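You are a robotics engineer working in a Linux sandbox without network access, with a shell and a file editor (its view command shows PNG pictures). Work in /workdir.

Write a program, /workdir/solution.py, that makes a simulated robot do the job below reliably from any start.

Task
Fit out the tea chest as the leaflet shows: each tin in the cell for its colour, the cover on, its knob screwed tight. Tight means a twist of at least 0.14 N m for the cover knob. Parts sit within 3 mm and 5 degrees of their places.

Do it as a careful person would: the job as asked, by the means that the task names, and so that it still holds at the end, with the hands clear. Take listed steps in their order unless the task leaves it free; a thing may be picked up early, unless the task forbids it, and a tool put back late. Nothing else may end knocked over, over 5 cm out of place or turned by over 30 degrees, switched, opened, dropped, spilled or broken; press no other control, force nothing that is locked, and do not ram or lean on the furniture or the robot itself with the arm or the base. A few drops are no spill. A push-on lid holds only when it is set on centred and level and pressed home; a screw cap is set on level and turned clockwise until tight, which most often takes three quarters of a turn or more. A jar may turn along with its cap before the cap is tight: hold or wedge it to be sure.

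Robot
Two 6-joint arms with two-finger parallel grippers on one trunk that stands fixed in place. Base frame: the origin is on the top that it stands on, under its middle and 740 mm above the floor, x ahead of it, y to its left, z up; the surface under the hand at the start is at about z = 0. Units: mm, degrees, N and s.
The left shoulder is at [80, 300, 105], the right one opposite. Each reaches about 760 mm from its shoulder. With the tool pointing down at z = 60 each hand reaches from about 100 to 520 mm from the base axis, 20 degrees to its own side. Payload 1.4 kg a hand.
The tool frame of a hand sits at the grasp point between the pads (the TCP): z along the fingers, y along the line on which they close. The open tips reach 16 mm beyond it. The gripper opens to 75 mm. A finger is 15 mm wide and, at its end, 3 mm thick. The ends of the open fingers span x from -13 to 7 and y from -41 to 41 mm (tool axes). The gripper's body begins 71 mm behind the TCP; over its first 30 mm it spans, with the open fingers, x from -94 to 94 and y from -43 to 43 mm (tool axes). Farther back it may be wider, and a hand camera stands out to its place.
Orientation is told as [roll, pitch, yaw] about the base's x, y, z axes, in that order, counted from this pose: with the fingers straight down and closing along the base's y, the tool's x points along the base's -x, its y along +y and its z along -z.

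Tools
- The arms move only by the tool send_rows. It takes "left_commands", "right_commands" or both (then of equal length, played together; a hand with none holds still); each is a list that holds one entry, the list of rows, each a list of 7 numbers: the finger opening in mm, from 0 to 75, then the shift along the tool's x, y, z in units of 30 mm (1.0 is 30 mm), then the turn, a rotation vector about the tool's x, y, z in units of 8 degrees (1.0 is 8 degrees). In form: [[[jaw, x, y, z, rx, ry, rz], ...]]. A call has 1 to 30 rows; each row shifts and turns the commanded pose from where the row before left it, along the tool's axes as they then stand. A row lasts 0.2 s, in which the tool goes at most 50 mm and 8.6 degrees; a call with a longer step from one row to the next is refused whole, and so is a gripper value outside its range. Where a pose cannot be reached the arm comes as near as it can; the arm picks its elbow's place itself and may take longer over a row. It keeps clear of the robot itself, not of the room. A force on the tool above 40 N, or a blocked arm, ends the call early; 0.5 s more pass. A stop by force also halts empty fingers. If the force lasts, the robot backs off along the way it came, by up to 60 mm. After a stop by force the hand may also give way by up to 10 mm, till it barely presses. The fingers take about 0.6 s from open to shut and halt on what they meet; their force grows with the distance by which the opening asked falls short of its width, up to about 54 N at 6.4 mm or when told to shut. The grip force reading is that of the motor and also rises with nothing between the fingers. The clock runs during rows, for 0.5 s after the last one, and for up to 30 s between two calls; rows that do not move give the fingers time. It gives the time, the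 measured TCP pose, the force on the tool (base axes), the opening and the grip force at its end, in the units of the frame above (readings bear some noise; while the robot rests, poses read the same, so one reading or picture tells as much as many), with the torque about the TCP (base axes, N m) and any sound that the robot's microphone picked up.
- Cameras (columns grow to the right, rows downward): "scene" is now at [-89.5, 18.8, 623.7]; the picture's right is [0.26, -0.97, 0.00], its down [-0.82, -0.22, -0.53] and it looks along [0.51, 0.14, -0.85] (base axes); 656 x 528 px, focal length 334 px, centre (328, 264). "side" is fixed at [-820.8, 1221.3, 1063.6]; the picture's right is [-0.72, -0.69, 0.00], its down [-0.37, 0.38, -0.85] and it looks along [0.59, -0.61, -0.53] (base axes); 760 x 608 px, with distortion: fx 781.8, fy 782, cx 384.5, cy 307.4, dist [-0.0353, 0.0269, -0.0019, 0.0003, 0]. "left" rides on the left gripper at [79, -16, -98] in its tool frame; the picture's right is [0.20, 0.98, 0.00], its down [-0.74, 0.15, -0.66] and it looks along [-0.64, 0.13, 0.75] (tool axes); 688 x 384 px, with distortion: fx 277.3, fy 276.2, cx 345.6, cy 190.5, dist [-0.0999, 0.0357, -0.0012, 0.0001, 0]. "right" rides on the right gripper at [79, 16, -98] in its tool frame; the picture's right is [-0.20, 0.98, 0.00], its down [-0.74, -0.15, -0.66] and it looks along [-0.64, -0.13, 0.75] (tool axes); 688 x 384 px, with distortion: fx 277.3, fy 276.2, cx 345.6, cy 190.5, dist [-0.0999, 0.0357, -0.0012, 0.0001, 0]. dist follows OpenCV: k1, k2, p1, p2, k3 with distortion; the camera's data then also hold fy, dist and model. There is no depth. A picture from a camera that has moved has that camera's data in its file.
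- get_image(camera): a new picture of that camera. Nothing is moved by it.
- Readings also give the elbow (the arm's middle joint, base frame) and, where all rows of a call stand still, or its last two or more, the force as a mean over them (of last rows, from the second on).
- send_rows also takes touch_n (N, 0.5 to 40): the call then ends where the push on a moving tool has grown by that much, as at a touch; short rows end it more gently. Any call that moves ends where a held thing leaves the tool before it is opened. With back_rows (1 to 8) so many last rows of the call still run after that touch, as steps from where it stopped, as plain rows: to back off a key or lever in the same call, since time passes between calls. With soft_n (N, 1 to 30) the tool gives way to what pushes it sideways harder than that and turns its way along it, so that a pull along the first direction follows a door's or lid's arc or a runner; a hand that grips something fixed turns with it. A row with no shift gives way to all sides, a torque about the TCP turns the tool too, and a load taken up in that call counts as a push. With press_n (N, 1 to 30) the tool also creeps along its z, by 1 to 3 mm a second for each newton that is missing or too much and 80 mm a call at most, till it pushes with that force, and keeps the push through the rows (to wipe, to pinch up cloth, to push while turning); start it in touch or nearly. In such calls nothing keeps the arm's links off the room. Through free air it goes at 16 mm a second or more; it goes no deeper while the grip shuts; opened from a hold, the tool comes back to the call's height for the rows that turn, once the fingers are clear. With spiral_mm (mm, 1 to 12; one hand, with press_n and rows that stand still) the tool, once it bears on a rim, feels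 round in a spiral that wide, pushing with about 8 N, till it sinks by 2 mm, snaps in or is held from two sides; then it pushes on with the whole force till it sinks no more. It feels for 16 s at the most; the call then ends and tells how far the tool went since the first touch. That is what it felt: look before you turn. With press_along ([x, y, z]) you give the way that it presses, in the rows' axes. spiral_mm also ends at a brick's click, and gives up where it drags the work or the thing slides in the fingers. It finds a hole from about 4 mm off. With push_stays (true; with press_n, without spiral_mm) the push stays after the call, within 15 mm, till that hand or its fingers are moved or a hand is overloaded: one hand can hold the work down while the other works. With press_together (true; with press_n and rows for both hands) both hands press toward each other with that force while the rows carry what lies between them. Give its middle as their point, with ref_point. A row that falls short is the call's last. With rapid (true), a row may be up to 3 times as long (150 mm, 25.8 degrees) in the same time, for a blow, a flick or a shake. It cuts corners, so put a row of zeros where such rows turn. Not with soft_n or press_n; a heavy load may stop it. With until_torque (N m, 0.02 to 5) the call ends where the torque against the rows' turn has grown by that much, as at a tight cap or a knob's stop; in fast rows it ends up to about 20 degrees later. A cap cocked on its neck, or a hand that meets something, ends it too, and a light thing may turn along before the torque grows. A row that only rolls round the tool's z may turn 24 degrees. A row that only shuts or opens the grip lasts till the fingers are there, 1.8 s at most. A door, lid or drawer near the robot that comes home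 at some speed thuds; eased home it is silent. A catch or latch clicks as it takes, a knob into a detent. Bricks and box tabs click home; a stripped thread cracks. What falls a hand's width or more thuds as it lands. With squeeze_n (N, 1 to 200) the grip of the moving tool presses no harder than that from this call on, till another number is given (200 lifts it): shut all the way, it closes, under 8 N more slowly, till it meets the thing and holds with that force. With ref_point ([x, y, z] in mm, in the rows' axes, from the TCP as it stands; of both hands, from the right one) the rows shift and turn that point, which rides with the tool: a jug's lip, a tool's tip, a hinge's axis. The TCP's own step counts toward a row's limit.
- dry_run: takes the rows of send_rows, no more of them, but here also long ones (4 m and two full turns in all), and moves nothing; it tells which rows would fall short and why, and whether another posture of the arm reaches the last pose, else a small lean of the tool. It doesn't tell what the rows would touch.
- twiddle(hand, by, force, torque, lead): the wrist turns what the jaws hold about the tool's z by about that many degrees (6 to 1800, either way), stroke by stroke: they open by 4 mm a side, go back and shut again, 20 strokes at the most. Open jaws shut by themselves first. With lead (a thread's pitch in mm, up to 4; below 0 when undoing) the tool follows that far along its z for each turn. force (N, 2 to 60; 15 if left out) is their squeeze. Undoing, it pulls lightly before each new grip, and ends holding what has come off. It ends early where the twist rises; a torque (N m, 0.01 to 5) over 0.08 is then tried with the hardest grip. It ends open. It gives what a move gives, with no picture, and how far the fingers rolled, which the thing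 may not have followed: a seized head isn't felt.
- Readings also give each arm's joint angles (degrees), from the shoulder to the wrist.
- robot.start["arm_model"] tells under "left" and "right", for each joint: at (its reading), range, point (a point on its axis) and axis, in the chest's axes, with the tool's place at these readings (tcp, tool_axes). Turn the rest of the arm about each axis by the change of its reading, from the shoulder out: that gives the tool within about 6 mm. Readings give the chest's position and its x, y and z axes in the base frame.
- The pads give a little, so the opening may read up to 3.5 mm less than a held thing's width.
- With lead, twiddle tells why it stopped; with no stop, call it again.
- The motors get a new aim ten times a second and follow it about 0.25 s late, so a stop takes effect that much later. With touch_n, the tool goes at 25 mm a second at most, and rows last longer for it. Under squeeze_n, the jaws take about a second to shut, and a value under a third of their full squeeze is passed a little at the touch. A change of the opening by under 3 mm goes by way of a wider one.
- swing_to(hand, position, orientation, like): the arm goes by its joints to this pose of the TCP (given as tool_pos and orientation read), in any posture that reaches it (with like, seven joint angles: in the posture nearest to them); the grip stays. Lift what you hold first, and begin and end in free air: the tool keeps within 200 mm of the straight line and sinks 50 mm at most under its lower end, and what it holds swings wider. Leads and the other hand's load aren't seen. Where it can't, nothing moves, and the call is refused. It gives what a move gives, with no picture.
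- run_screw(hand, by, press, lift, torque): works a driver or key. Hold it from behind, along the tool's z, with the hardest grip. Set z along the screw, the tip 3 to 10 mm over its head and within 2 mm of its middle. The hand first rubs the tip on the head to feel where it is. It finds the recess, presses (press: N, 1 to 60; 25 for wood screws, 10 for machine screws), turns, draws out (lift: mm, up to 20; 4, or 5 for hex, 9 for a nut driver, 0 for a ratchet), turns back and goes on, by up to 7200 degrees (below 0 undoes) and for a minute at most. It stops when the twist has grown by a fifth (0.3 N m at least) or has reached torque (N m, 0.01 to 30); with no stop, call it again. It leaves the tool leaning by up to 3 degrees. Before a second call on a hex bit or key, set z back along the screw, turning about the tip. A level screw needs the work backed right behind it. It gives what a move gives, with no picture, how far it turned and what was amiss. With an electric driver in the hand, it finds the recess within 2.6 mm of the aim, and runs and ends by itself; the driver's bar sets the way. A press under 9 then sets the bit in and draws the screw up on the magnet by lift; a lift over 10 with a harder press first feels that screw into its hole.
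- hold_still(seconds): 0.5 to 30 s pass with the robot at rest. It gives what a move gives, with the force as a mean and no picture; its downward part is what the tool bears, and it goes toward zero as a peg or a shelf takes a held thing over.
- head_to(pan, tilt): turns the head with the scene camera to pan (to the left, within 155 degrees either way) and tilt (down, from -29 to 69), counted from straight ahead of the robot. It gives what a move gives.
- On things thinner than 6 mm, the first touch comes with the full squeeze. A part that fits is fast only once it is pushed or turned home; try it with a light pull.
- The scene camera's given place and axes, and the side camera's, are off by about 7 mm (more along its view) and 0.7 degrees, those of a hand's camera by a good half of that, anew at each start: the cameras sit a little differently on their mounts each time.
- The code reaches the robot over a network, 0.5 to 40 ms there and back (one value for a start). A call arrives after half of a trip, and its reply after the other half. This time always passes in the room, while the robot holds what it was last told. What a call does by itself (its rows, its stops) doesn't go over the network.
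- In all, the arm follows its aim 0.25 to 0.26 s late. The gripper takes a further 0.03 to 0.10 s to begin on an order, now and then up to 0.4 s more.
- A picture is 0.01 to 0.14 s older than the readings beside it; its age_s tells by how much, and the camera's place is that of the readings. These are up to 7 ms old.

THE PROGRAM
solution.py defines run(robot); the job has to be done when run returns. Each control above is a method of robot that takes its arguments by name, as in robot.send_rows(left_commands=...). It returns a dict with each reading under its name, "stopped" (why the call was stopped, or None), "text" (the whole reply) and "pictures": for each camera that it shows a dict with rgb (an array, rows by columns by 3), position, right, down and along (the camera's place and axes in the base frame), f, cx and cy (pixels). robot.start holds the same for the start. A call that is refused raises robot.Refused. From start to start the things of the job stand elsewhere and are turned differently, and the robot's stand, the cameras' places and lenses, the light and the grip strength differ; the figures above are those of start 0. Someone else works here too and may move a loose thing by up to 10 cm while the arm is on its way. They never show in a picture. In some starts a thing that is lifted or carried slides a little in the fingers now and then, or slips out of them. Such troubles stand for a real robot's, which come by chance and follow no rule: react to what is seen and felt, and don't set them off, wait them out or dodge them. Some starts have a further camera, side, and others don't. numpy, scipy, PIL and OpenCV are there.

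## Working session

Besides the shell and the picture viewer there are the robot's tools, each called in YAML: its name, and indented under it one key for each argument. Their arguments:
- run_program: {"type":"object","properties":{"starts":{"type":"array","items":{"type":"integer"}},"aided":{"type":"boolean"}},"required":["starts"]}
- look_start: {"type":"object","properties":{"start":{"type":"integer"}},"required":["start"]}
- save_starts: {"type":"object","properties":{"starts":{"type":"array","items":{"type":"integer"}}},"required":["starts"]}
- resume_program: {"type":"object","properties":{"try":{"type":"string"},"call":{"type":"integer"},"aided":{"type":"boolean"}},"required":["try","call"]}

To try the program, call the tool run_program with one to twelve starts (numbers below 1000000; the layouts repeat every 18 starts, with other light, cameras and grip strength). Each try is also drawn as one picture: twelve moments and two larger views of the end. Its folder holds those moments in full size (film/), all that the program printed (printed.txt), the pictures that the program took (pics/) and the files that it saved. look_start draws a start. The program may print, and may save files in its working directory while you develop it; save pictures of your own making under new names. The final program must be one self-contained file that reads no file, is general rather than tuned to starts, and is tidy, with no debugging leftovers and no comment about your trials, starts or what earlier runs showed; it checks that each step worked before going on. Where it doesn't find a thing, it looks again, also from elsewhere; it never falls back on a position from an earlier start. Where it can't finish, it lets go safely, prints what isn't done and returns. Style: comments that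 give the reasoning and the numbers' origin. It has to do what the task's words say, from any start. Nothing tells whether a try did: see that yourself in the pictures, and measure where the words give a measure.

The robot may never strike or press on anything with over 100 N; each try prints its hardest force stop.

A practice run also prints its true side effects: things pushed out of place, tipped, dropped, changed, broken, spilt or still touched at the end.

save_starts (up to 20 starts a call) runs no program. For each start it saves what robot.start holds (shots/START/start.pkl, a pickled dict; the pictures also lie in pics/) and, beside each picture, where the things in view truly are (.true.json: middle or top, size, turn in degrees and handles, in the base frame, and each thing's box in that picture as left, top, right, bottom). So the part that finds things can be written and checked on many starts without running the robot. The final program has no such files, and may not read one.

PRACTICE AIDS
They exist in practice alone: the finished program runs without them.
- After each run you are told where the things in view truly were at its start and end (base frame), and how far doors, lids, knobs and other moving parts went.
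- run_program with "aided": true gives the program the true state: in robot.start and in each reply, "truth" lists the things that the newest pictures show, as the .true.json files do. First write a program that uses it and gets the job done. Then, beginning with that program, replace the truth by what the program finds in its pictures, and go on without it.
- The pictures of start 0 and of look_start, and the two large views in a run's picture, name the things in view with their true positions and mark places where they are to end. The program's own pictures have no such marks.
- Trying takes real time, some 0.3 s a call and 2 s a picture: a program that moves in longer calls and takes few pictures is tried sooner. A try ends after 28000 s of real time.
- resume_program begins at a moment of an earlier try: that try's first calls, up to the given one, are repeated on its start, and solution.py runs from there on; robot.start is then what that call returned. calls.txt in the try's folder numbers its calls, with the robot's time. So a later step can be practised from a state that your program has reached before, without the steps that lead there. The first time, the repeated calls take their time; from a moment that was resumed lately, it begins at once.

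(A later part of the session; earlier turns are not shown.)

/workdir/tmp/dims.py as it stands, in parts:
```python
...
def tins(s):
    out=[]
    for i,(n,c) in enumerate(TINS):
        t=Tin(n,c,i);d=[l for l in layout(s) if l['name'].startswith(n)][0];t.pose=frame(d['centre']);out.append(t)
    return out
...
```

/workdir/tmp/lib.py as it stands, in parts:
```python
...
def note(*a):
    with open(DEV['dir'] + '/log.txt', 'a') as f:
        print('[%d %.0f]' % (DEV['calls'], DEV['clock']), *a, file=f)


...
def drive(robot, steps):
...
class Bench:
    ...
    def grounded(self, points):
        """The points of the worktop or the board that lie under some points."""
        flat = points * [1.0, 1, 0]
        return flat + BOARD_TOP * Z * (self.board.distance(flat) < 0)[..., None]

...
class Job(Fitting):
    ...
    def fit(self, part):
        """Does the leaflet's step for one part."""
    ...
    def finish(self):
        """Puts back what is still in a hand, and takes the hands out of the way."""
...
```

```bash
cd /workdir && sed -n '70,200p' src/45_dev*; cat build.py
```

```text
    pickle.dump(dict(picture={k: v for k, v in picture.items() if k != 'rgb'}, pose=view.pose, truth=DEV['truth'], arms=[(a.side, a.joints, a.opening, a.calibration.values) for a in DEV['job'].arms], **(dict(tool=arm.tool, side=arm.side, opening=arm.opening, joints=arm.joints, lean=arm.lean, values=arm.calibration.values) if arm else {})), open('v%03d.pkl' % DEV['calls'], 'wb'))


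def truth(name):
    name = {'cover': 'chest cover', 'tea chest': 'tea chest'}.get(name, name.split()[0])
    return [(t['centre'], t['yaw'], t['tilt']) for t in DEV['truth'] or [] if name in t['name']]


def watch_truth(reply):
    for t in reply.get('truth') or []:
        if 'short' not in t['name']:
            last = DEV.setdefault('last', {}).get(t['name'])
            DEV['last'][t['name']] = t['centre']
            job = DEV.get('job')
            handled = [p.name.split()[0] for p in getattr(job, 'handled', []) + [a.load for a in getattr(job, 'arms', []) if a.load]]
            if last is not None and length(np.subtract(last, t['centre'])) > 5 and {'chest cover': 'cover', 'cover knob': 'knob'}.get(t['name'], t['name'].split()[0]) not in handled:
                note('TRUTH moved', t['name'], last, t['centre'], t['yaw'], t['tilt'])
    for arm in getattr(DEV.get('job'), 'arms', []):
        if arm.load:
            DEV['job'].handled = [arm.load]


class Saver(pickle.Pickler):
    def persistent_id(self, obj):
        if isinstance(obj, Watched):
            return ('robot',)
        if isinstance(obj, View):
            return ('view',)
        if isinstance(obj, type) and globals().get(obj.__name__) is obj:
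            return ('class', obj.__name__)


def checkpoint(job, label):
    with open('ck_%d_%s.pk' % (DEV['calls'], label.replace(' ', '')), 'wb') as f:
        Saver(f).dump((job, DEV['calls']))
    note('CHECKPOINT', label, 'real %.0f cpu %.0f mem %.0f' % (time.time() - DEV['t0'], time.process_time(), resource.getrusage(0).ru_maxrss / 1024))


def restored(robot, data):
    import io, base64, zlib

    class Loader(pickle.Unpickler):
        def persistent_load(self, key):
            return robot if key[0] == 'robot' else None if key[0] == 'view' else globals()[key[1]]
    job, DEV['calls'] = Loader(io.BytesIO(zlib.decompress(base64.b64decode(data)) if isinstance(data, str) else data)).load()
    robot.start.setdefault('pictures', {}).setdefault('scene', dict(position=[-90, 0, 620]))
    fresh = globals().get('Job', Bench)(robot)
    job.__class__ = fresh.__class__
    for a, b in zip(*[[j, *j.arms, *j.parts, *[a.calibration for a in j.arms]] for j in (job, fresh)]):
        for k, v in b.__dict__.items():
            if k not in a.__dict__ or k in ('home', 'colour', 'solids'):
                a.__dict__[k] = v
    job.views = []
    for a in job.arms:
        if length(change_between(a.commanded, tool_pose(a.side, a.aim))) > 0.1:
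            a.commanded = tool_pose(a.side, a.aim)
    DEV['job'] = job
    return job


SAVED = None


def drive(robot, steps):
    import traceback
    robot = Watched(robot)
    watchdog(4200)
    try:
        if SAVED:
            job = restored(robot, SAVED)
        else:
            job = DEV['job'] = Job(robot)
            job.survey()
            checkpoint(job, 'cal')
        steps(job)
    except (Exception, KeyboardInterrupt):
        note(traceback.format_exc()[-900:])
    note('END real %.0f cpu %.0f' % (time.time() - DEV['t0'], time.process_time()))
#!/usr/bin/env python3
"""build.py [final | extra.py ...]: joins src/NN_*.py into solution.py. Lines tagged #DEV and src/*_dev.py are left out of 'final'."""
import glob,sys,re
final='final' in sys.argv[1:]
def join(final,extra=()):
    parts=[]
    for f in sorted(glob.glob('/workdir/src/[0-9]*.py'))+list(extra):
        if final and f.endswith('_dev.py'): continue
        t=open(f).read()
        if final: t=''.join(l for l in t.splitlines(True) if '#DEV' not in l)
        parts.append(t.strip('\n')+'\n')
    return '\n\n'.join(parts)
open('/workdir/tmp/lib.py','w').write(join(False))
if 'lib' not in sys.argv[1:]:
    t=join(final,[a for a in sys.argv[1:] if a.endswith('.py')])
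    for a in sys.argv[1:]:
        if a.endswith('.pk'):
            import base64,zlib
            t=t.replace('SAVED = None','SAVED = %r'%base64.b64encode(zlib.compress(open(a,'rb').read())).decode())
    open('/workdir/solution.py','w').write(t)
```

```bash
cd /workdir && cat > tmp/e2.py <<'E'
def run(robot):
    def steps(job):
        try:
            p = job.tins[0]
            if p.pose is not None:
                p.last_seen, p.pose = job.grounded(p.place), None
            job.fit(p)
        except Setback as e:
            note('NOT DONE', e)
        job.finish()
    drive(robot, steps)
E
./build.py tmp/e2.py runs/042_start163/ck_388_recover.pk
```

```text
(no output)
```

resume_program:
  try: "042_start163"
  call: 388
  aided: true

```text
start 163: the program ran to its end; ended at 846 s after 186 calls; force stops 0; side effects: none; picture: runs/043_start163/film.png
truly, at the start (base frame, mm): long divider middle [478.0, 115.0, 27.0], turned -90.0 degrees; short divider middle [248.0, 415.0, 27.0], turned -90.0 degrees; short divider middle [293.0, 415.0, 27.0], turned -90.0 degrees; short divider middle [338.0, 415.0, 27.0], turned -90.0 degrees; breakfast tea tin middle [450.0, -247.0, 43.0], turned 13.0 degrees; ginger tea tin middle [185.0, 255.0, 40.0], turned -68.0 degrees; lemon tea tin middle [364.0, -136.0, 43.0], turned 100.0 degrees; mint tea tin middle [182.0, -133.0, 39.0], turned -102.0 degrees; jasmine tea tin middle [150.0, -319.0, 24.0], turned -82.0 degrees; earl grey tea tin middle [364.0, -377.0, 35.0], turned -32.0 degrees; berry tea tin middle [286.0, -241.0, 43.0], turned 87.0 degrees; assam tea tin middle [620.0, -171.0, 35.0], turned 86.0 degrees; chest cover middle [443.0, 407.0, 56.0], turned -90.0 degrees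; cover knob middle [218.0, 53.0, 24.0], turned 63.0 degrees; sugar pot lid middle [255.0, 867.0, 15.0], turned -90.0 degrees; sugar pot middle [155.0, 867.0, 26.0], turned -125.0 degrees
truly, at the end (base frame, mm): long divider middle [338.0, 114.0, 37.0], turned -90.0 degrees; short divider middle [338.0, 114.0, 37.0], turned -180.0 degrees; short divider middle [338.0, 170.0, 37.0], turned -180.0 degrees; short divider middle [337.0, 59.0, 37.0], turned -180.0 degrees; breakfast tea tin middle [366.0, 199.0, 53.0], turned -64.0 degrees; ginger tea tin middle [185.0, 255.0, 39.0], turned -68.0 degrees; lemon tea tin middle [364.0, -136.0, 43.0], turned 100.0 degrees; mint tea tin middle [182.0, -133.0, 39.0], turned -102.0 degrees; jasmine tea tin middle [150.0, -319.0, 24.0], turned -82.0 degrees; earl grey tea tin middle [339.0, -398.0, 35.0], turned -6.0 degrees; berry tea tin middle [286.0, -241.0, 43.0], turned 87.0 degrees; assam tea tin middle [620.0, -171.0, 35.0], turned 86.0 degrees; chest cover middle [443.0, 407.0, 56.0], turned -90.0 degrees; cover knob middle [218.0, 53.0, 24.0], turned 63.0 degrees; tea chest middle [338.0, 115.0, 33.0], turned -90.0 degrees; prep board middle [363.0, 115.0, 11.0], turned -90.0 degrees
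```

```bash
cd /workdir && ./rg 043_start163 388 700 170 | grep -E "spot|plan|SETBACK|TRUTH|END|NOT"; ./build.py final; grep -nE "note\(|checkpoint|DEV|open\(|truth" solution.py; awk 'length>120' solution.py; python3 -c "import solution"; python3 -m pyflakes solution.py 2>/dev/null; wc solution.py; cp solution.py tmp/solution_044.py; rm -rf tmp/src_044; cp -r src tmp/src_044
```

```text
[402 579] spot breakfast tin ('0.14', array([327., -337., 97.]), array([-0.26, -0.74, -0.62]))
[415 594] spot breakfast tin ('0.47', array([314., -330., 84.]), array([0.47, -0.18, -0.86]))
[423 608] spot breakfast tin ('0.31', array([318., -337., 78.]), array([0.58, -0.06, -0.81]))
[472 677] spot earl grey tin ('0.83', array([327., -397., 34.]), array([-0.01, 0. , 1. ]))
[472 677] spot breakfast tin ('0.76', array([371., -378., 23.]), array([-0.61, 0.79, 0.01]))
[472 677] plan breakfast tin 3 29.5 right (array([433., -246., 32.]), array([-0.1 , -0.99, 0. ])) tilt 90 [-5. 0. -27.] [-19. 27. 93. 58. 93. 32.] [19. 31. 84. 62. 92. -6
[500 740] plan breakfast tin 48 17.9 right home tilt 50 [1. 0. 23.] [-16. 33. 99. 54. 53. 76.] [61. 36. 79. 11. 94. 3.]
[543 794] plan breakfast tin 44 3.8 left home tilt 0 [2. 0. 33.] [12. 8. 105. 65. 92. 100.] [27. 6. 106. 64. 91. -105.]
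[574 846] END real 274 cpu 79
  2619  16424 131063 solution.py
```

run_program:
  starts: [181,182,185,188,196]

```text
start 181: the program ran to its end; ended at 1258 s after 863 calls; force stops 0; side effects: none; picture: runs/044_start181/film.png
truly, at the start (base frame, mm): long divider middle [478.0, 115.0, 27.0], turned -90.0 degrees; short divider middle [248.0, 415.0, 27.0], turned -90.0 degrees; short divider middle [293.0, 415.0, 27.0], turned -90.0 degrees; short divider middle [338.0, 415.0, 27.0], turned -90.0 degrees; breakfast tea tin middle [450.0, -247.0, 43.0], turned 13.0 degrees; ginger tea tin middle [185.0, 255.0, 40.0], turned -68.0 degrees; lemon tea tin middle [364.0, -136.0, 43.0], turned 100.0 degrees; mint tea tin middle [182.0, -133.0, 39.0], turned -102.0 degrees; jasmine tea tin middle [150.0, -319.0, 24.0], turned -82.0 degrees; earl grey tea tin middle [364.0, -377.0, 35.0], turned -32.0 degrees; berry tea tin middle [286.0, -241.0, 43.0], turned 87.0 degrees; assam tea tin middle [620.0, -171.0, 35.0], turned 86.0 degrees; chest cover middle [443.0, 407.0, 56.0], turned -90.0 degrees; cover knob middle [218.0, 53.0, 24.0], turned 63.0 degrees; sugar pot lid middle [255.0, 867.0, 15.0], turned -90.0 degrees; sugar pot middle [155.0, 867.0, 26.0], turned -125.0 degrees
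truly, at the end (base frame, mm): long divider middle [337.0, 115.0, 37.0], turned -90.0 degrees; short divider middle [338.0, 171.0, 37.0], turned 180.0 degrees; short divider middle [338.0, 59.0, 37.0], turned 180.0 degrees; short divider middle [338.0, 116.0, 37.0], turned 180.0 degrees; breakfast tea tin middle [365.0, 197.0, 53.0], turned 46.0 degrees; ginger tea tin middle [367.0, 143.0, 53.0], turned -4.0 degrees; lemon tea tin middle [365.0, 88.0, 53.0], turned 163.0 degrees; mint tea tin middle [366.0, 32.0, 53.0], turned -171.0 degrees; jasmine tea tin middle [308.0, 198.0, 53.0], turned 132.0 degrees; earl grey tea tin middle [310.0, 143.0, 53.0], turned 6.0 degrees; berry tea tin middle [311.0, 89.0, 53.0], turned 146.0 degrees; assam tea tin middle [309.0, 32.0, 53.0], turned 121.0 degrees; chest cover middle [338.0, 116.0, 66.0], turned -91.0 degrees; cover knob middle [338.0, 116.0, 117.0], turned 153.0 degrees; tea chest middle [338.0, 115.0, 33.0], turned -90.0 degrees; prep board middle [363.0, 115.0, 11.0], turned -90.0 degrees
Setback in the step for the short divider 2: the cover isn't where it was expected.

start 182: the program ran to its end; ended at 1170 s after 806 calls; force stops 0; side effects: none; picture: runs/044_start182/film.png
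truly, at the start (base frame, mm): long divider middle [478.0, -185.0, 27.0], turned -90.0 degrees; short divider middle [248.0, 115.0, 27.0], turned -90.0 degrees; short divider middle [293.0, 115.0, 27.0], turned -90.0 degrees; short divider middle [338.0, 115.0, 27.0], turned -90.0 degrees; breakfast tea tin middle [427.0, -544.0, 43.0], turned 105.0 degrees; ginger tea tin middle [215.0, -332.0, 43.0], turned -119.0 degrees; lemon tea tin middle [153.0, -605.0, 24.0], turned 88.0 degrees; mint tea tin middle [315.0, -571.0, 43.0], turned 118.0 degrees; jasmine tea tin middle [515.0, -482.0, 43.0], turned -5.0 degrees; earl grey tea tin middle [155.0, -512.0, 24.0], turned 89.0 degrees; berry tea tin middle [257.0, -413.0, 43.0], turned 38.0 degrees; assam tea tin middle [415.0, -453.0, 43.0], turned -27.0 degrees; chest cover middle [443.0, 107.0, 56.0], turned -90.0 degrees; cover knob middle [86.0, -91.0, 16.0], turned 54.0 degrees; tea chest middle [338.0, -185.0, 33.0], turned -90.0 degrees; prep board middle [363.0, -185.0, 11.0], turned -90.0 degrees
truly, at the end (base frame, mm): long divider middle [338.0, -185.0, 37.0], turned 90.0 degrees; short divider middle [338.0, -241.0, 37.0], turned 180.0 degrees; short divider middle [338.0, -129.0, 37.0], turned 180.0 degrees; short divider middle [338.0, -185.0, 37.0], turned 180.0 degrees; breakfast tea tin middle [365.0, -102.0, 53.0], turned -165.0 degrees; ginger tea tin middle [366.0, -157.0, 53.0], turned 4.0 degrees; lemon tea tin middle [366.0, -213.0, 53.0], turned -27.0 degrees; mint tea tin middle [366.0, -269.0, 53.0], turned 104.0 degrees; jasmine tea tin middle [309.0, -101.0, 53.0], turned 62.0 degrees; earl grey tea tin middle [310.0, -157.0, 53.0], turned -34.0 degrees; berry tea tin middle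 [310.0, -213.0, 53.0], turned 52.0 degrees; assam tea tin middle [310.0, -268.0, 53.0], turned -50.0 degrees; chest cover middle [338.0, -185.0, 66.0], turned -91.0 degrees; cover knob middle [338.0, -185.0, 117.0], turned 49.0 degrees; tea chest middle [338.0, -185.0, 33.0], turned -90.0 degrees; prep board middle [363.0, -185.0, 11.0], turned -90.0 degrees
Setback in the step for the cover: the cover has slipped out of the fingers.
Setback in the step for the cover: the cover doesn't sit in the fingers as it did.

start 185: the program ran to its end; ended at 1228 s after 788 calls; force stops 0; side effects: none; picture: runs/044_start185/film.png
truly, at the start (base frame, mm): long divider middle [478.0, 15.0, 27.0], turned -90.0 degrees; short divider middle [248.0, 315.0, 27.0], turned -90.0 degrees; short divider middle [293.0, 315.0, 27.0], turned -90.0 degrees; short divider middle [338.0, 315.0, 27.0], turned -90.0 degrees; breakfast tea tin middle [372.0, -159.0, 43.0], turned -110.0 degrees; ginger tea tin middle [211.0, -121.0, 43.0], turned 80.0 degrees; lemon tea tin middle [116.0, -191.0, 35.0], turned -79.0 degrees; mint tea tin middle [256.0, -260.0, 43.0], turned -163.0 degrees; jasmine tea tin middle [268.0, -469.0, 24.0], turned -176.0 degrees; earl grey tea tin middle [481.0, -293.0, 43.0], turned 93.0 degrees; berry tea tin middle [156.0, -290.0, 35.0], turned -123.0 degrees; assam tea tin middle [453.0, -366.0, 43.0], turned -68.0 degrees; chest cover middle [519.0, 369.0, 56.0], turned -35.0 degrees; cover knob middle [132.0, 262.0, 16.0], turned 150.0 degrees; prep board middle [363.0, 15.0, 11.0], turned -90.0 degrees; tea chest middle [338.0, 15.0, 33.0], turned -90.0 degrees
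truly, at the end (base frame, mm): long divider middle [338.0, 15.0, 37.0], turned -90.0 degrees; short divider middle [338.0, -41.0, 37.0], turned 180.0 degrees; short divider middle [338.0, 14.0, 37.0], turned 180.0 degrees; short divider middle [338.0, 70.0, 37.0], turned 180.0 degrees; breakfast tea tin middle [367.0, 98.0, 53.0], turned 152.0 degrees; ginger tea tin middle [366.0, 44.0, 53.0], turned 97.0 degrees; lemon tea tin middle [366.0, -14.0, 53.0], turned 179.0 degrees; mint tea tin middle [366.0, -69.0, 53.0], turned -73.0 degrees; jasmine tea tin middle [310.0, 98.0, 53.0], turned -92.0 degrees; earl grey tea tin middle [310.0, 42.0, 53.0], turned 96.0 degrees; berry tea tin middle [309.0, -13.0, 53.0], turned -140.0 degrees; assam tea tin middle [310.0, -69.0, 53.0], turned -100.0 degrees; chest cover middle [338.0, 15.0, 66.0], turned -91.0 degrees; cover knob middle [338.0, 15.0, 117.0], turned 29.0 degrees; tea chest middle [338.0, 15.0, 33.0], turned -90.0 degrees; prep board middle [363.0, 15.0, 11.0], turned -90.0 degrees

start 188: the program ran to its end; ended at 1272 s after 827 calls; force stops 0; side effects: none; picture: runs/044_start188/film.png
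truly, at the start (base frame, mm): long divider middle [478.0, -85.0, 27.0], turned -90.0 degrees; short divider middle [248.0, 215.0, 27.0], turned -90.0 degrees; short divider middle [293.0, 215.0, 27.0], turned -90.0 degrees; short divider middle [338.0, 215.0, 27.0], turned -90.0 degrees; breakfast tea tin middle [156.0, -296.0, 35.0], turned 164.0 degrees; ginger tea tin middle [461.0, -277.0, 43.0], turned -85.0 degrees; lemon tea tin middle [352.0, -374.0, 43.0], turned -53.0 degrees; mint tea tin middle [368.0, -567.0, 24.0], turned -180.0 degrees; jasmine tea tin middle [182.0, -94.0, 39.0], turned -121.0 degrees; earl grey tea tin middle [567.0, -400.0, 24.0], turned -93.0 degrees; berry tea tin middle [445.0, -487.0, 43.0], turned 173.0 degrees; assam tea tin middle [122.0, -195.0, 35.0], turned 104.0 degrees; chest cover middle [534.0, 248.0, 55.0], turned 4.0 degrees; cover knob middle [205.0, 108.0, 24.0], turned -156.0 degrees; prep board middle [363.0, -85.0, 11.0], turned -90.0 degrees; tea chest middle [338.0, -85.0, 33.0], turned -90.0 degrees
truly, at the end (base frame, mm): long divider middle [338.0, -85.0, 37.0], turned -90.0 degrees; short divider middle [338.0, -141.0, 37.0], turned 180.0 degrees; short divider middle [338.0, -29.0, 37.0], turned 0.0 degrees; short divider middle [338.0, -85.0, 37.0], turned 0.0 degrees; breakfast tea tin middle [366.0, -2.0, 53.0], turned 2.0 degrees; ginger tea tin middle [365.0, -58.0, 53.0], turned -11.0 degrees; lemon tea tin middle [365.0, -113.0, 53.0], turned 126.0 degrees; mint tea tin middle [366.0, -169.0, 53.0], turned -10.0 degrees; jasmine tea tin middle [310.0, 0.0, 53.0], turned 40.0 degrees; earl grey tea tin middle [309.0, -58.0, 53.0], turned -152.0 degrees; berry tea tin middle [309.0, -113.0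, 53.0], turned 168.0 degrees; assam tea tin middle [310.0, -167.0, 53.0], turned 40.0 degrees; chest cover middle [338.0, -85.0, 66.0], turned -91.0 degrees; cover knob middle [338.0, -85.0, 117.0], turned 173.0 degrees; tea chest middle [338.0, -85.0, 33.0], turned -90.0 degrees; prep board middle [363.0, -85.0, 11.0], turned -90.0 degrees

start 196: the program ran to its end; ended at 1435 s after 934 calls; force stops 0; side effects: none; picture: runs/044_start196/film.png
truly, at the start (base frame, mm): long divider middle [478.0, 115.0, 27.0], turned -90.0 degrees; short divider middle [248.0, 415.0, 27.0], turned -90.0 degrees; short divider middle [293.0, 415.0, 27.0], turned -90.0 degrees; short divider middle [338.0, 415.0, 27.0], turned -90.0 degrees; breakfast tea tin middle [243.0, -367.0, 35.0], turned -14.0 degrees; ginger tea tin middle [91.0, -100.0, 35.0], turned 4.0 degrees; lemon tea tin middle [357.0, -150.0, 43.0], turned 20.0 degrees; mint tea tin middle [185.0, -125.0, 40.0], turned -101.0 degrees; jasmine tea tin middle [379.0, -265.0, 43.0], turned -89.0 degrees; earl grey tea tin middle [261.0, -241.0, 43.0], turned -46.0 degrees; berry tea tin middle [150.0, -4.0, 24.0], turned 84.0 degrees; assam tea tin middle [341.0, -379.0, 35.0], turned -171.0 degrees; chest cover middle [502.0, 444.0, 56.0], turned 161.0 degrees; cover knob middle [75.0, 143.0, 16.0], turned 21.0 degrees; sugar pot lid middle [255.0, 867.0, 15.0], turned -90.0 degrees; tea chest middle [338.0, 115.0, 33.0], turned -90.0 degrees
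truly, at the end (base frame, mm): long divider middle [338.0, 115.0, 37.0], turned -90.0 degrees; short divider middle [338.0, 115.0, 37.0], turned -180.0 degrees; short divider middle [338.0, 59.0, 37.0], turned -180.0 degrees; short divider middle [338.0, 172.0, 37.0], turned 180.0 degrees; breakfast tea tin middle [365.0, 198.0, 53.0], turned 13.0 degrees; ginger tea tin middle [364.0, 143.0, 53.0], turned -52.0 degrees; lemon tea tin middle [366.0, 86.0, 53.0], turned 106.0 degrees; mint tea tin middle [366.0, 31.0, 53.0], turned -161.0 degrees; jasmine tea tin middle [310.0, 200.0, 53.0], turned -93.0 degrees; earl grey tea tin middle [310.0, 144.0, 53.0], turned 19.0 degrees; berry tea tin middle [311.0, 86.0, 53.0], turned 22.0 degrees; assam tea tin middle [310.0, 32.0, 53.0], turned -80.0 degrees; chest cover middle [338.0, 115.0, 66.0], turned 89.0 degrees; cover knob middle [338.0, 115.0, 117.0], turned 32.0 degrees; tea chest middle [338.0, 115.0, 33.0], turned -90.0 degrees; prep board middle [363.0, 115.0, 11.0], turned -90.0 degrees
Setback in the step for the ginger tin: the ginger tin has slipped out of the fingers.
Setback in the step for the earl grey tin: the earl grey tin has slipped out of the fingers.
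```

View /workdir/runs/044_start196/film.png

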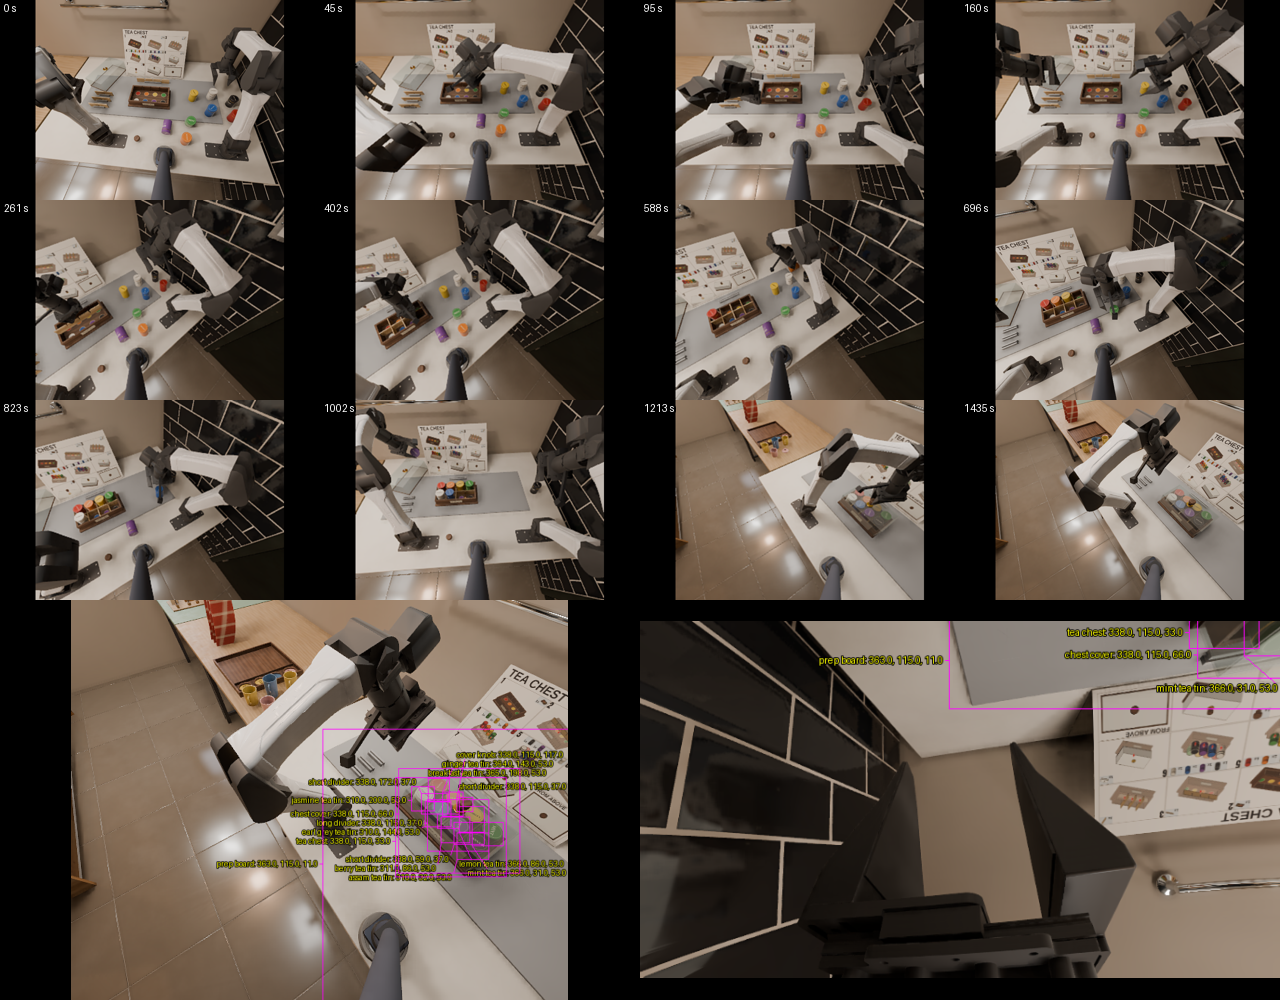

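```bash
cd /workdir && ls runs/044_start182; ls runs/044_start182/pics | tail -70 | grep png | tr '\n' ' '; grep -n "get_image" runs/044_start182/calls.txt | tail -32 | tr '\n' ';'
```

```text
calls.txt
film
film.png
pics
printed.txt
solution.py
526_right.png 536_right.png 547_right.png 553_right.png 556_scene.png 565_right.png 575_right.png 580_right.png 590_right.png 610_right.png 614_right.png 618_right.png 623_right.png 628_right.png 641_left.png 645_left.png 649_left.png 656_right.png 669_right.png 671_right.png 688_left.png 692_left.png 696_left.png 702_right.png 713_right.png 719_right.png 730_right.png 734_right.png 738_right.png 743_right.png 746_right.png 754_right.png 767_right.png 771_right.png 857_right.png 509:509 694.0 s get_image;512:512 696.6 s get_image;521:521 708.5 s get_image;531:531 719.0 s get_image;536:536 727.9 s get_image;545:545 740.6 s get_image;565:565 758.1 s get_image;569:569 762.8 s get_image;573:573 770.0 s get_image;577:577 776.5 s get_image;582:582 784.3 s get_image;595:595 801.4 s get_image;599:599 805.5 s get_image;603:603 810.3 s get_image;609:609 822.3 s get_image;622:622 838.6 s get_image;624:624 839.8 s get_image;640:640 862.4 s get_image;644:644 868.1 s get_image;648:648 876.1 s get_image;654:654 889.2 s get_image;665:665 903.7 s get_image;670:670 907.7 s get_image;681:681 919.2 s get_image;685:685 923.0 s get_image;689:689 927.4 s get_image;694:694 936.5 s get_image;697:697 938.2 s get_image;705:705 948.9 s get_image;717:717 964.6 s get_image;721:721 968.9 s get_image;804:804 1166.6 s get_image;
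```

run_program:
  starts: [183,187,191,193,195]

```text
start 183: the program ran to its end; ended at 1189 s after 803 calls; force stops 0; side effects: none; picture: runs/045_start183/film.png
truly, at the start (base frame, mm): long divider middle [478.0, 215.0, 27.0], turned -90.0 degrees; short divider middle [248.0, 515.0, 27.0], turned -90.0 degrees; short divider middle [293.0, 515.0, 27.0], turned -90.0 degrees; short divider middle [338.0, 515.0, 27.0], turned -90.0 degrees; breakfast tea tin middle [337.0, -200.0, 43.0], turned -178.0 degrees; ginger tea tin middle [336.0, -12.0, 43.0], turned 73.0 degrees; lemon tea tin middle [216.0, -55.0, 43.0], turned 54.0 degrees; mint tea tin middle [310.0, -106.0, 43.0], turned -126.0 degrees; jasmine tea tin middle [138.0, 28.0, 35.0], turned -27.0 degrees; earl grey tea tin middle [482.0, 15.0, 43.0], turned -95.0 degrees; berry tea tin middle [518.0, -138.0, 43.0], turned 101.0 degrees; assam tea tin middle [171.0, 272.0, 35.0], turned -84.0 degrees; chest cover middle [449.0, 578.0, 56.0], turned 105.0 degrees; cover knob middle [352.0, 387.0, 24.0], turned 136.0 degrees; tea chest middle [338.0, 215.0, 33.0], turned -90.0 degrees; prep board middle [363.0, 215.0, 11.0], turned -90.0 degrees
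truly, at the end (base frame, mm): long divider middle [336.0, 216.0, 37.0], turned -90.0 degrees; short divider middle [336.0, 272.0, 37.0], turned -180.0 degrees; short divider middle [336.0, 159.0, 37.0], turned -180.0 degrees; short divider middle [336.0, 216.0, 37.0], turned -179.0 degrees; breakfast tea tin middle [364.0, 299.0, 53.0], turned -168.0 degrees; ginger tea tin middle [364.0, 245.0, 53.0], turned -113.0 degrees; lemon tea tin middle [364.0, 189.0, 53.0], turned 59.0 degrees; mint tea tin middle [365.0, 132.0, 53.0], turned -102.0 degrees; jasmine tea tin middle [308.0, 299.0, 53.0], turned 22.0 degrees; earl grey tea tin middle [307.0, 244.0, 53.0], turned -30.0 degrees; berry tea tin middle [308.0, 187.0, 53.0], turned 123.0 degrees; assam tea tin middle [309.0, 131.0, 53.0], turned 114.0 degrees; chest cover middle [336.0, 216.0, 66.0], turned 90.0 degrees; cover knob middle [336.0, 216.0, 117.0], turned 149.0 degrees; tea chest middle [336.0, 216.0, 33.0], turned -90.0 degrees; prep board middle [363.0, 215.0, 11.0], turned -90.0 degrees

start 187: the program ran to its end; ended at 1125 s after 759 calls; force stops 0; side effects: none; picture: runs/045_start187/film.png
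truly, at the start (base frame, mm): long divider middle [478.0, 15.0, 27.0], turned -90.0 degrees; short divider middle [248.0, 315.0, 27.0], turned -90.0 degrees; short divider middle [293.0, 315.0, 27.0], turned -90.0 degrees; short divider middle [338.0, 315.0, 27.0], turned -90.0 degrees; breakfast tea tin middle [353.0, -386.0, 43.0], turned 114.0 degrees; ginger tea tin middle [374.0, -164.0, 43.0], turned 45.0 degrees; lemon tea tin middle [299.0, -180.0, 43.0], turned 180.0 degrees; mint tea tin middle [454.0, -171.0, 43.0], turned 18.0 degrees; jasmine tea tin middle [454.0, -336.0, 43.0], turned -77.0 degrees; earl grey tea tin middle [179.0, -145.0, 39.0], turned 60.0 degrees; berry tea tin middle [65.0, -70.0, 35.0], turned 5.0 degrees; assam tea tin middle [138.0, -377.0, 35.0], turned 40.0 degrees; chest cover middle [443.0, 307.0, 56.0], turned -90.0 degrees; cover knob middle [115.0, 28.0, 16.0], turned -32.0 degrees; prep board middle [363.0, 15.0, 11.0], turned -90.0 degrees; tea chest middle [338.0, 15.0, 33.0], turned -90.0 degrees
truly, at the end (base frame, mm): long divider middle [338.0, 15.0, 37.0], turned -90.0 degrees; short divider middle [338.0, -42.0, 37.0], turned 180.0 degrees; short divider middle [338.0, 71.0, 37.0], turned 180.0 degrees; short divider middle [338.0, 14.0, 37.0], turned 180.0 degrees; breakfast tea tin middle [365.0, 99.0, 53.0], turned -170.0 degrees; ginger tea tin middle [365.0, 43.0, 53.0], turned 108.0 degrees; lemon tea tin middle [366.0, -13.0, 53.0], turned -165.0 degrees; mint tea tin middle [365.0, -69.0, 53.0], turned 77.0 degrees; jasmine tea tin middle [311.0, 99.0, 53.0], turned -147.0 degrees; earl grey tea tin middle [309.0, 44.0, 53.0], turned 117.0 degrees; berry tea tin middle [308.0, -12.0, 53.0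], turned 67.0 degrees; assam tea tin middle [309.0, -69.0, 53.0], turned 160.0 degrees; chest cover middle [338.0, 14.0, 66.0], turned -91.0 degrees; cover knob middle [338.0, 14.0, 117.0], turned -1.0 degrees; tea chest middle [338.0, 15.0, 33.0], turned -90.0 degrees; prep board middle [363.0, 15.0, 11.0], turned -90.0 degrees
Setback in the step for the short divider 2: the cover isn't where it was expected.
Setback in the step for the assam tin: the right arm fell short.

start 191: the program ran to its end; ended at 1120 s after 709 calls; force stops 0; side effects: none; picture: runs/045_start191/film.png
truly, at the start (base frame, mm): long divider middle [478.0, -35.0, 27.0], turned -90.0 degrees; short divider middle [248.0, 265.0, 27.0], turned -90.0 degrees; short divider middle [293.0, 265.0, 27.0], turned -90.0 degrees; short divider middle [338.0, 265.0, 27.0], turned -90.0 degrees; breakfast tea tin middle [436.0, -403.0, 43.0], turned 99.0 degrees; ginger tea tin middle [466.0, -267.0, 43.0], turned 15.0 degrees; lemon tea tin middle [210.0, -82.0, 43.0], turned -35.0 degrees; mint tea tin middle [61.0, -138.0, 35.0], turned 56.0 degrees; jasmine tea tin middle [154.0, -163.0, 24.0], turned 93.0 degrees; earl grey tea tin middle [376.0, -227.0, 43.0], turned -45.0 degrees; berry tea tin middle [340.0, -402.0, 43.0], turned 152.0 degrees; assam tea tin middle [207.0, -482.0, 40.0], turned 13.0 degrees; chest cover middle [458.0, 318.0, 56.0], turned -89.0 degrees; cover knob middle [231.0, 138.0, 24.0], turned -34.0 degrees; tea chest middle [338.0, -35.0, 33.0], turned -90.0 degrees; prep board middle [363.0, -35.0, 11.0], turned -90.0 degrees
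truly, at the end (base frame, mm): long divider middle [338.0, -35.0, 37.0], turned -90.0 degrees; short divider middle [338.0, -35.0, 37.0], turned 0.0 degrees; short divider middle [338.0, 21.0, 37.0], turned 0.0 degrees; short divider middle [338.0, -92.0, 37.0], turned 0.0 degrees; breakfast tea tin middle [365.0, 49.0, 53.0], turned 177.0 degrees; ginger tea tin middle [366.0, -7.0, 53.0], turned 86.0 degrees; lemon tea tin middle [365.0, -64.0, 53.0], turned -8.0 degrees; mint tea tin middle [365.0, -120.0, 53.0], turned 87.0 degrees; jasmine tea tin middle [310.0, 48.0, 53.0], turned 178.0 degrees; earl grey tea tin middle [310.0, -7.0, 53.0], turned -24.0 degrees; berry tea tin middle [310.0, -62.0, 53.0], turned 166.0 degrees; assam tea tin middle [311.0, -119.0, 53.0], turned -133.0 degrees; chest cover middle [338.0, -35.0, 66.0], turned -91.0 degrees; cover knob middle [338.0, -35.0, 117.0], turned -78.0 degrees; tea chest middle [338.0, -35.0, 33.0], turned -90.0 degrees; prep board middle [363.0, -35.0, 11.0], turned -90.0 degrees
Setback in the step for the jasmine tin: the right arm fell short.

start 193: the program ran to its end; ended at 1170 s after 787 calls; force stops 0; side effects: none; picture: runs/045_start193/film.png
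truly, at the start (base frame, mm): long divider middle [478.0, 115.0, 27.0], turned -90.0 degrees; short divider middle [248.0, 415.0, 27.0], turned -90.0 degrees; short divider middle [293.0, 415.0, 27.0], turned -90.0 degrees; short divider middle [338.0, 415.0, 27.0], turned -90.0 degrees; breakfast tea tin middle [135.0, -193.0, 35.0], turned 17.0 degrees; ginger tea tin middle [110.0, 88.0, 35.0], turned -83.0 degrees; lemon tea tin middle [465.0, -216.0, 43.0], turned 75.0 degrees; mint tea tin middle [482.0, -59.0, 43.0], turned 134.0 degrees; jasmine tea tin middle [180.0, -24.0, 39.0], turned 177.0 degrees; earl grey tea tin middle [102.0, -1.0, 35.0], turned 3.0 degrees; berry tea tin middle [548.0, -141.0, 39.0], turned 54.0 degrees; assam tea tin middle [429.0, -141.0, 43.0], turned 170.0 degrees; chest cover middle [514.0, 479.0, 55.0], turned 43.0 degrees; cover knob middle [174.0, 60.0, 16.0], turned -8.0 degrees; sugar pot lid middle [255.0, 867.0, 15.0], turned -90.0 degrees; tea chest middle [338.0, 115.0, 33.0], turned -90.0 degrees
truly, at the end (base frame, mm): long divider middle [338.0, 115.0, 37.0], turned -90.0 degrees; short divider middle [338.0, 59.0, 37.0], turned 180.0 degrees; short divider middle [338.0, 115.0, 37.0], turned 180.0 degrees; short divider middle [338.0, 171.0, 37.0], turned -180.0 degrees; breakfast tea tin middle [367.0, 199.0, 53.0], turned -150.0 degrees; ginger tea tin middle [366.0, 143.0, 53.0], turned 4.0 degrees; lemon tea tin middle [365.0, 88.0, 53.0], turned 108.0 degrees; mint tea tin middle [365.0, 31.0, 53.0], turned 168.0 degrees; jasmine tea tin middle [309.0, 200.0, 53.0], turned 176.0 degrees; earl grey tea tin middle [309.0, 143.0, 53.0], turned -157.0 degrees; berry tea tin middle [309.0, 87.0, 53.0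], turned 63.0 degrees; assam tea tin middle [310.0, 31.0, 53.0], turned -171.0 degrees; chest cover middle [337.0, 115.0, 66.0], turned -91.0 degrees; cover knob middle [337.0, 115.0, 117.0], turned 30.0 degrees; tea chest middle [337.0, 115.0, 33.0], turned -90.0 degrees; prep board middle [363.0, 115.0, 11.0], turned -90.0 degrees
Setback in the step for the ginger tin: the ginger tin isn't where it was expected.
Setback in the step for the ginger tin: the left arm fell short.

start 195: the program ran to its end; ended at 1435 s after 930 calls; force stops 0; side effects: none; picture: runs/045_start195/film.png
truly, at the start (base frame, mm): long divider middle [478.0, 15.0, 27.0], turned -90.0 degrees; short divider middle [248.0, 315.0, 27.0], turned -90.0 degrees; short divider middle [293.0, 315.0, 27.0], turned -90.0 degrees; short divider middle [338.0, 315.0, 27.0], turned -90.0 degrees; breakfast tea tin middle [75.0, -139.0, 35.0], turned -180.0 degrees; ginger tea tin middle [153.0, -11.0, 24.0], turned 90.0 degrees; lemon tea tin middle [316.0, -262.0, 43.0], turned 159.0 degrees; mint tea tin middle [418.0, -462.0, 24.0], turned 177.0 degrees; jasmine tea tin middle [140.0, -123.0, 35.0], turned 95.0 degrees; earl grey tea tin middle [477.0, -163.0, 43.0], turned 168.0 degrees; berry tea tin middle [513.0, -289.0, 43.0], turned 177.0 degrees; assam tea tin middle [263.0, -164.0, 43.0], turned 73.0 degrees; chest cover middle [443.0, 307.0, 56.0], turned -90.0 degrees; cover knob middle [210.0, 109.0, 24.0], turned -69.0 degrees; prep board middle [363.0, 15.0, 11.0], turned -90.0 degrees; tea chest middle [338.0, 15.0, 33.0], turned -90.0 degrees
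truly, at the end (base frame, mm): long divider middle [338.0, 15.0, 37.0], turned -90.0 degrees; short divider middle [338.0, 15.0, 37.0], turned 180.0 degrees; short divider middle [337.0, 71.0, 37.0], turned 180.0 degrees; short divider middle [338.0, -41.0, 37.0], turned 180.0 degrees; breakfast tea tin middle [366.0, 99.0, 53.0], turned -128.0 degrees; ginger tea tin middle [365.0, 44.0, 53.0], turned 56.0 degrees; lemon tea tin middle [366.0, -13.0, 53.0], turned -167.0 degrees; mint tea tin middle [365.0, -69.0, 53.0], turned 39.0 degrees; jasmine tea tin middle [310.0, 98.0, 53.0], turned 132.0 degrees; earl grey tea tin middle [309.0, 42.0, 53.0], turned -160.0 degrees; berry tea tin middle [309.0, -13.0, 53.0], turned -135.0 degrees; assam tea tin middle [311.0, -70.0, 53.0], turned 122.0 degrees; chest cover middle [338.0, 15.0, 66.0], turned -91.0 degrees; cover knob middle [338.0, 15.0, 117.0], turned 167.0 degrees; tea chest middle [338.0, 15.0, 33.0], turned -90.0 degrees; prep board middle [363.0, 15.0, 11.0], turned -90.0 degrees
Setback in the step for the jasmine tin: the jasmine tin has slipped out of the fingers.
```

```bash
cd /workdir && grep -n -B14 -A6 "fell short" solution.py; cut -d' ' -f4- runs/045_start187/calls.txt | sort | uniq -c | sort -rn | head; cmp solution.py tmp/solution_044.py && cmp solution.py runs/045_start195/solution.py && echo same; grep -niE "\b(trial|trials|tried|practice|layout|start [0-9]|run [0-9]|earlier)\b" solution.py
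```

```text
1330-            pose = tool_pose(self.side, self.aim)
1331-            angles = Rotation.from_matrix(pose[:3, :3] @ TOOL_DOWN).as_euler("xyz", degrees=True)
1332-            with contextlib.suppress(self.robot.Refused):  # the next one will do as well
1333-                reply = self.robot.swing_to(hand=self.name, position=pose[:3, 3].tolist(),
1334-                                            orientation=angles.tolist(), like=np.insert(self.aim, 2, 0).tolist())
1335-                self.commanded = pose
1336-                self.heed(reply)
1337-
1338-    def heed(self, reply):
1339-        """Reads the reply to a move, and raises a setback if that was cut short or the load is gone."""
1340-        self.read(reply)
1341-        if reply["stopped"] or "short by" in reply["text"]:
1342-            self.start_afresh()
1343-            self.check_load(gone="left the tool" in reply["text"])
1344:            raise Setback("the %s arm %s" % (self.name, reply["stopped"] or "fell short"))
1345-        self.check_load(gone=self.is_empty)
1346-
1347-    def check_load(self, gone):
1348-        load = self.load
1349-        if load and gone:
1350-            self.bear(None)
    565 send_rows
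     94 get_image
     88 swing_to
      6 hold_still
      6 head_to
same
702:    SURE = 0.62     # and from which no other way of resting is tried
1030:    SURE = 1.0  # it looks much alike either way up, so all ways are tried
1578:        self.attempt = None  # the same for what is being tried now
1715:        trial, mount, gains = self.hand_view(arm), arm.calibration.mount(), []
1716:        seen = sum(view.sharpness(points) for view in (trial, *self.views))
1718:            trial.pose = arm.calibration.tool(joints) @ mount
1719:            gains.append(trial.sharpness(points))
2545:                # A thing that goes missing once says nothing against the way that was tried.
```

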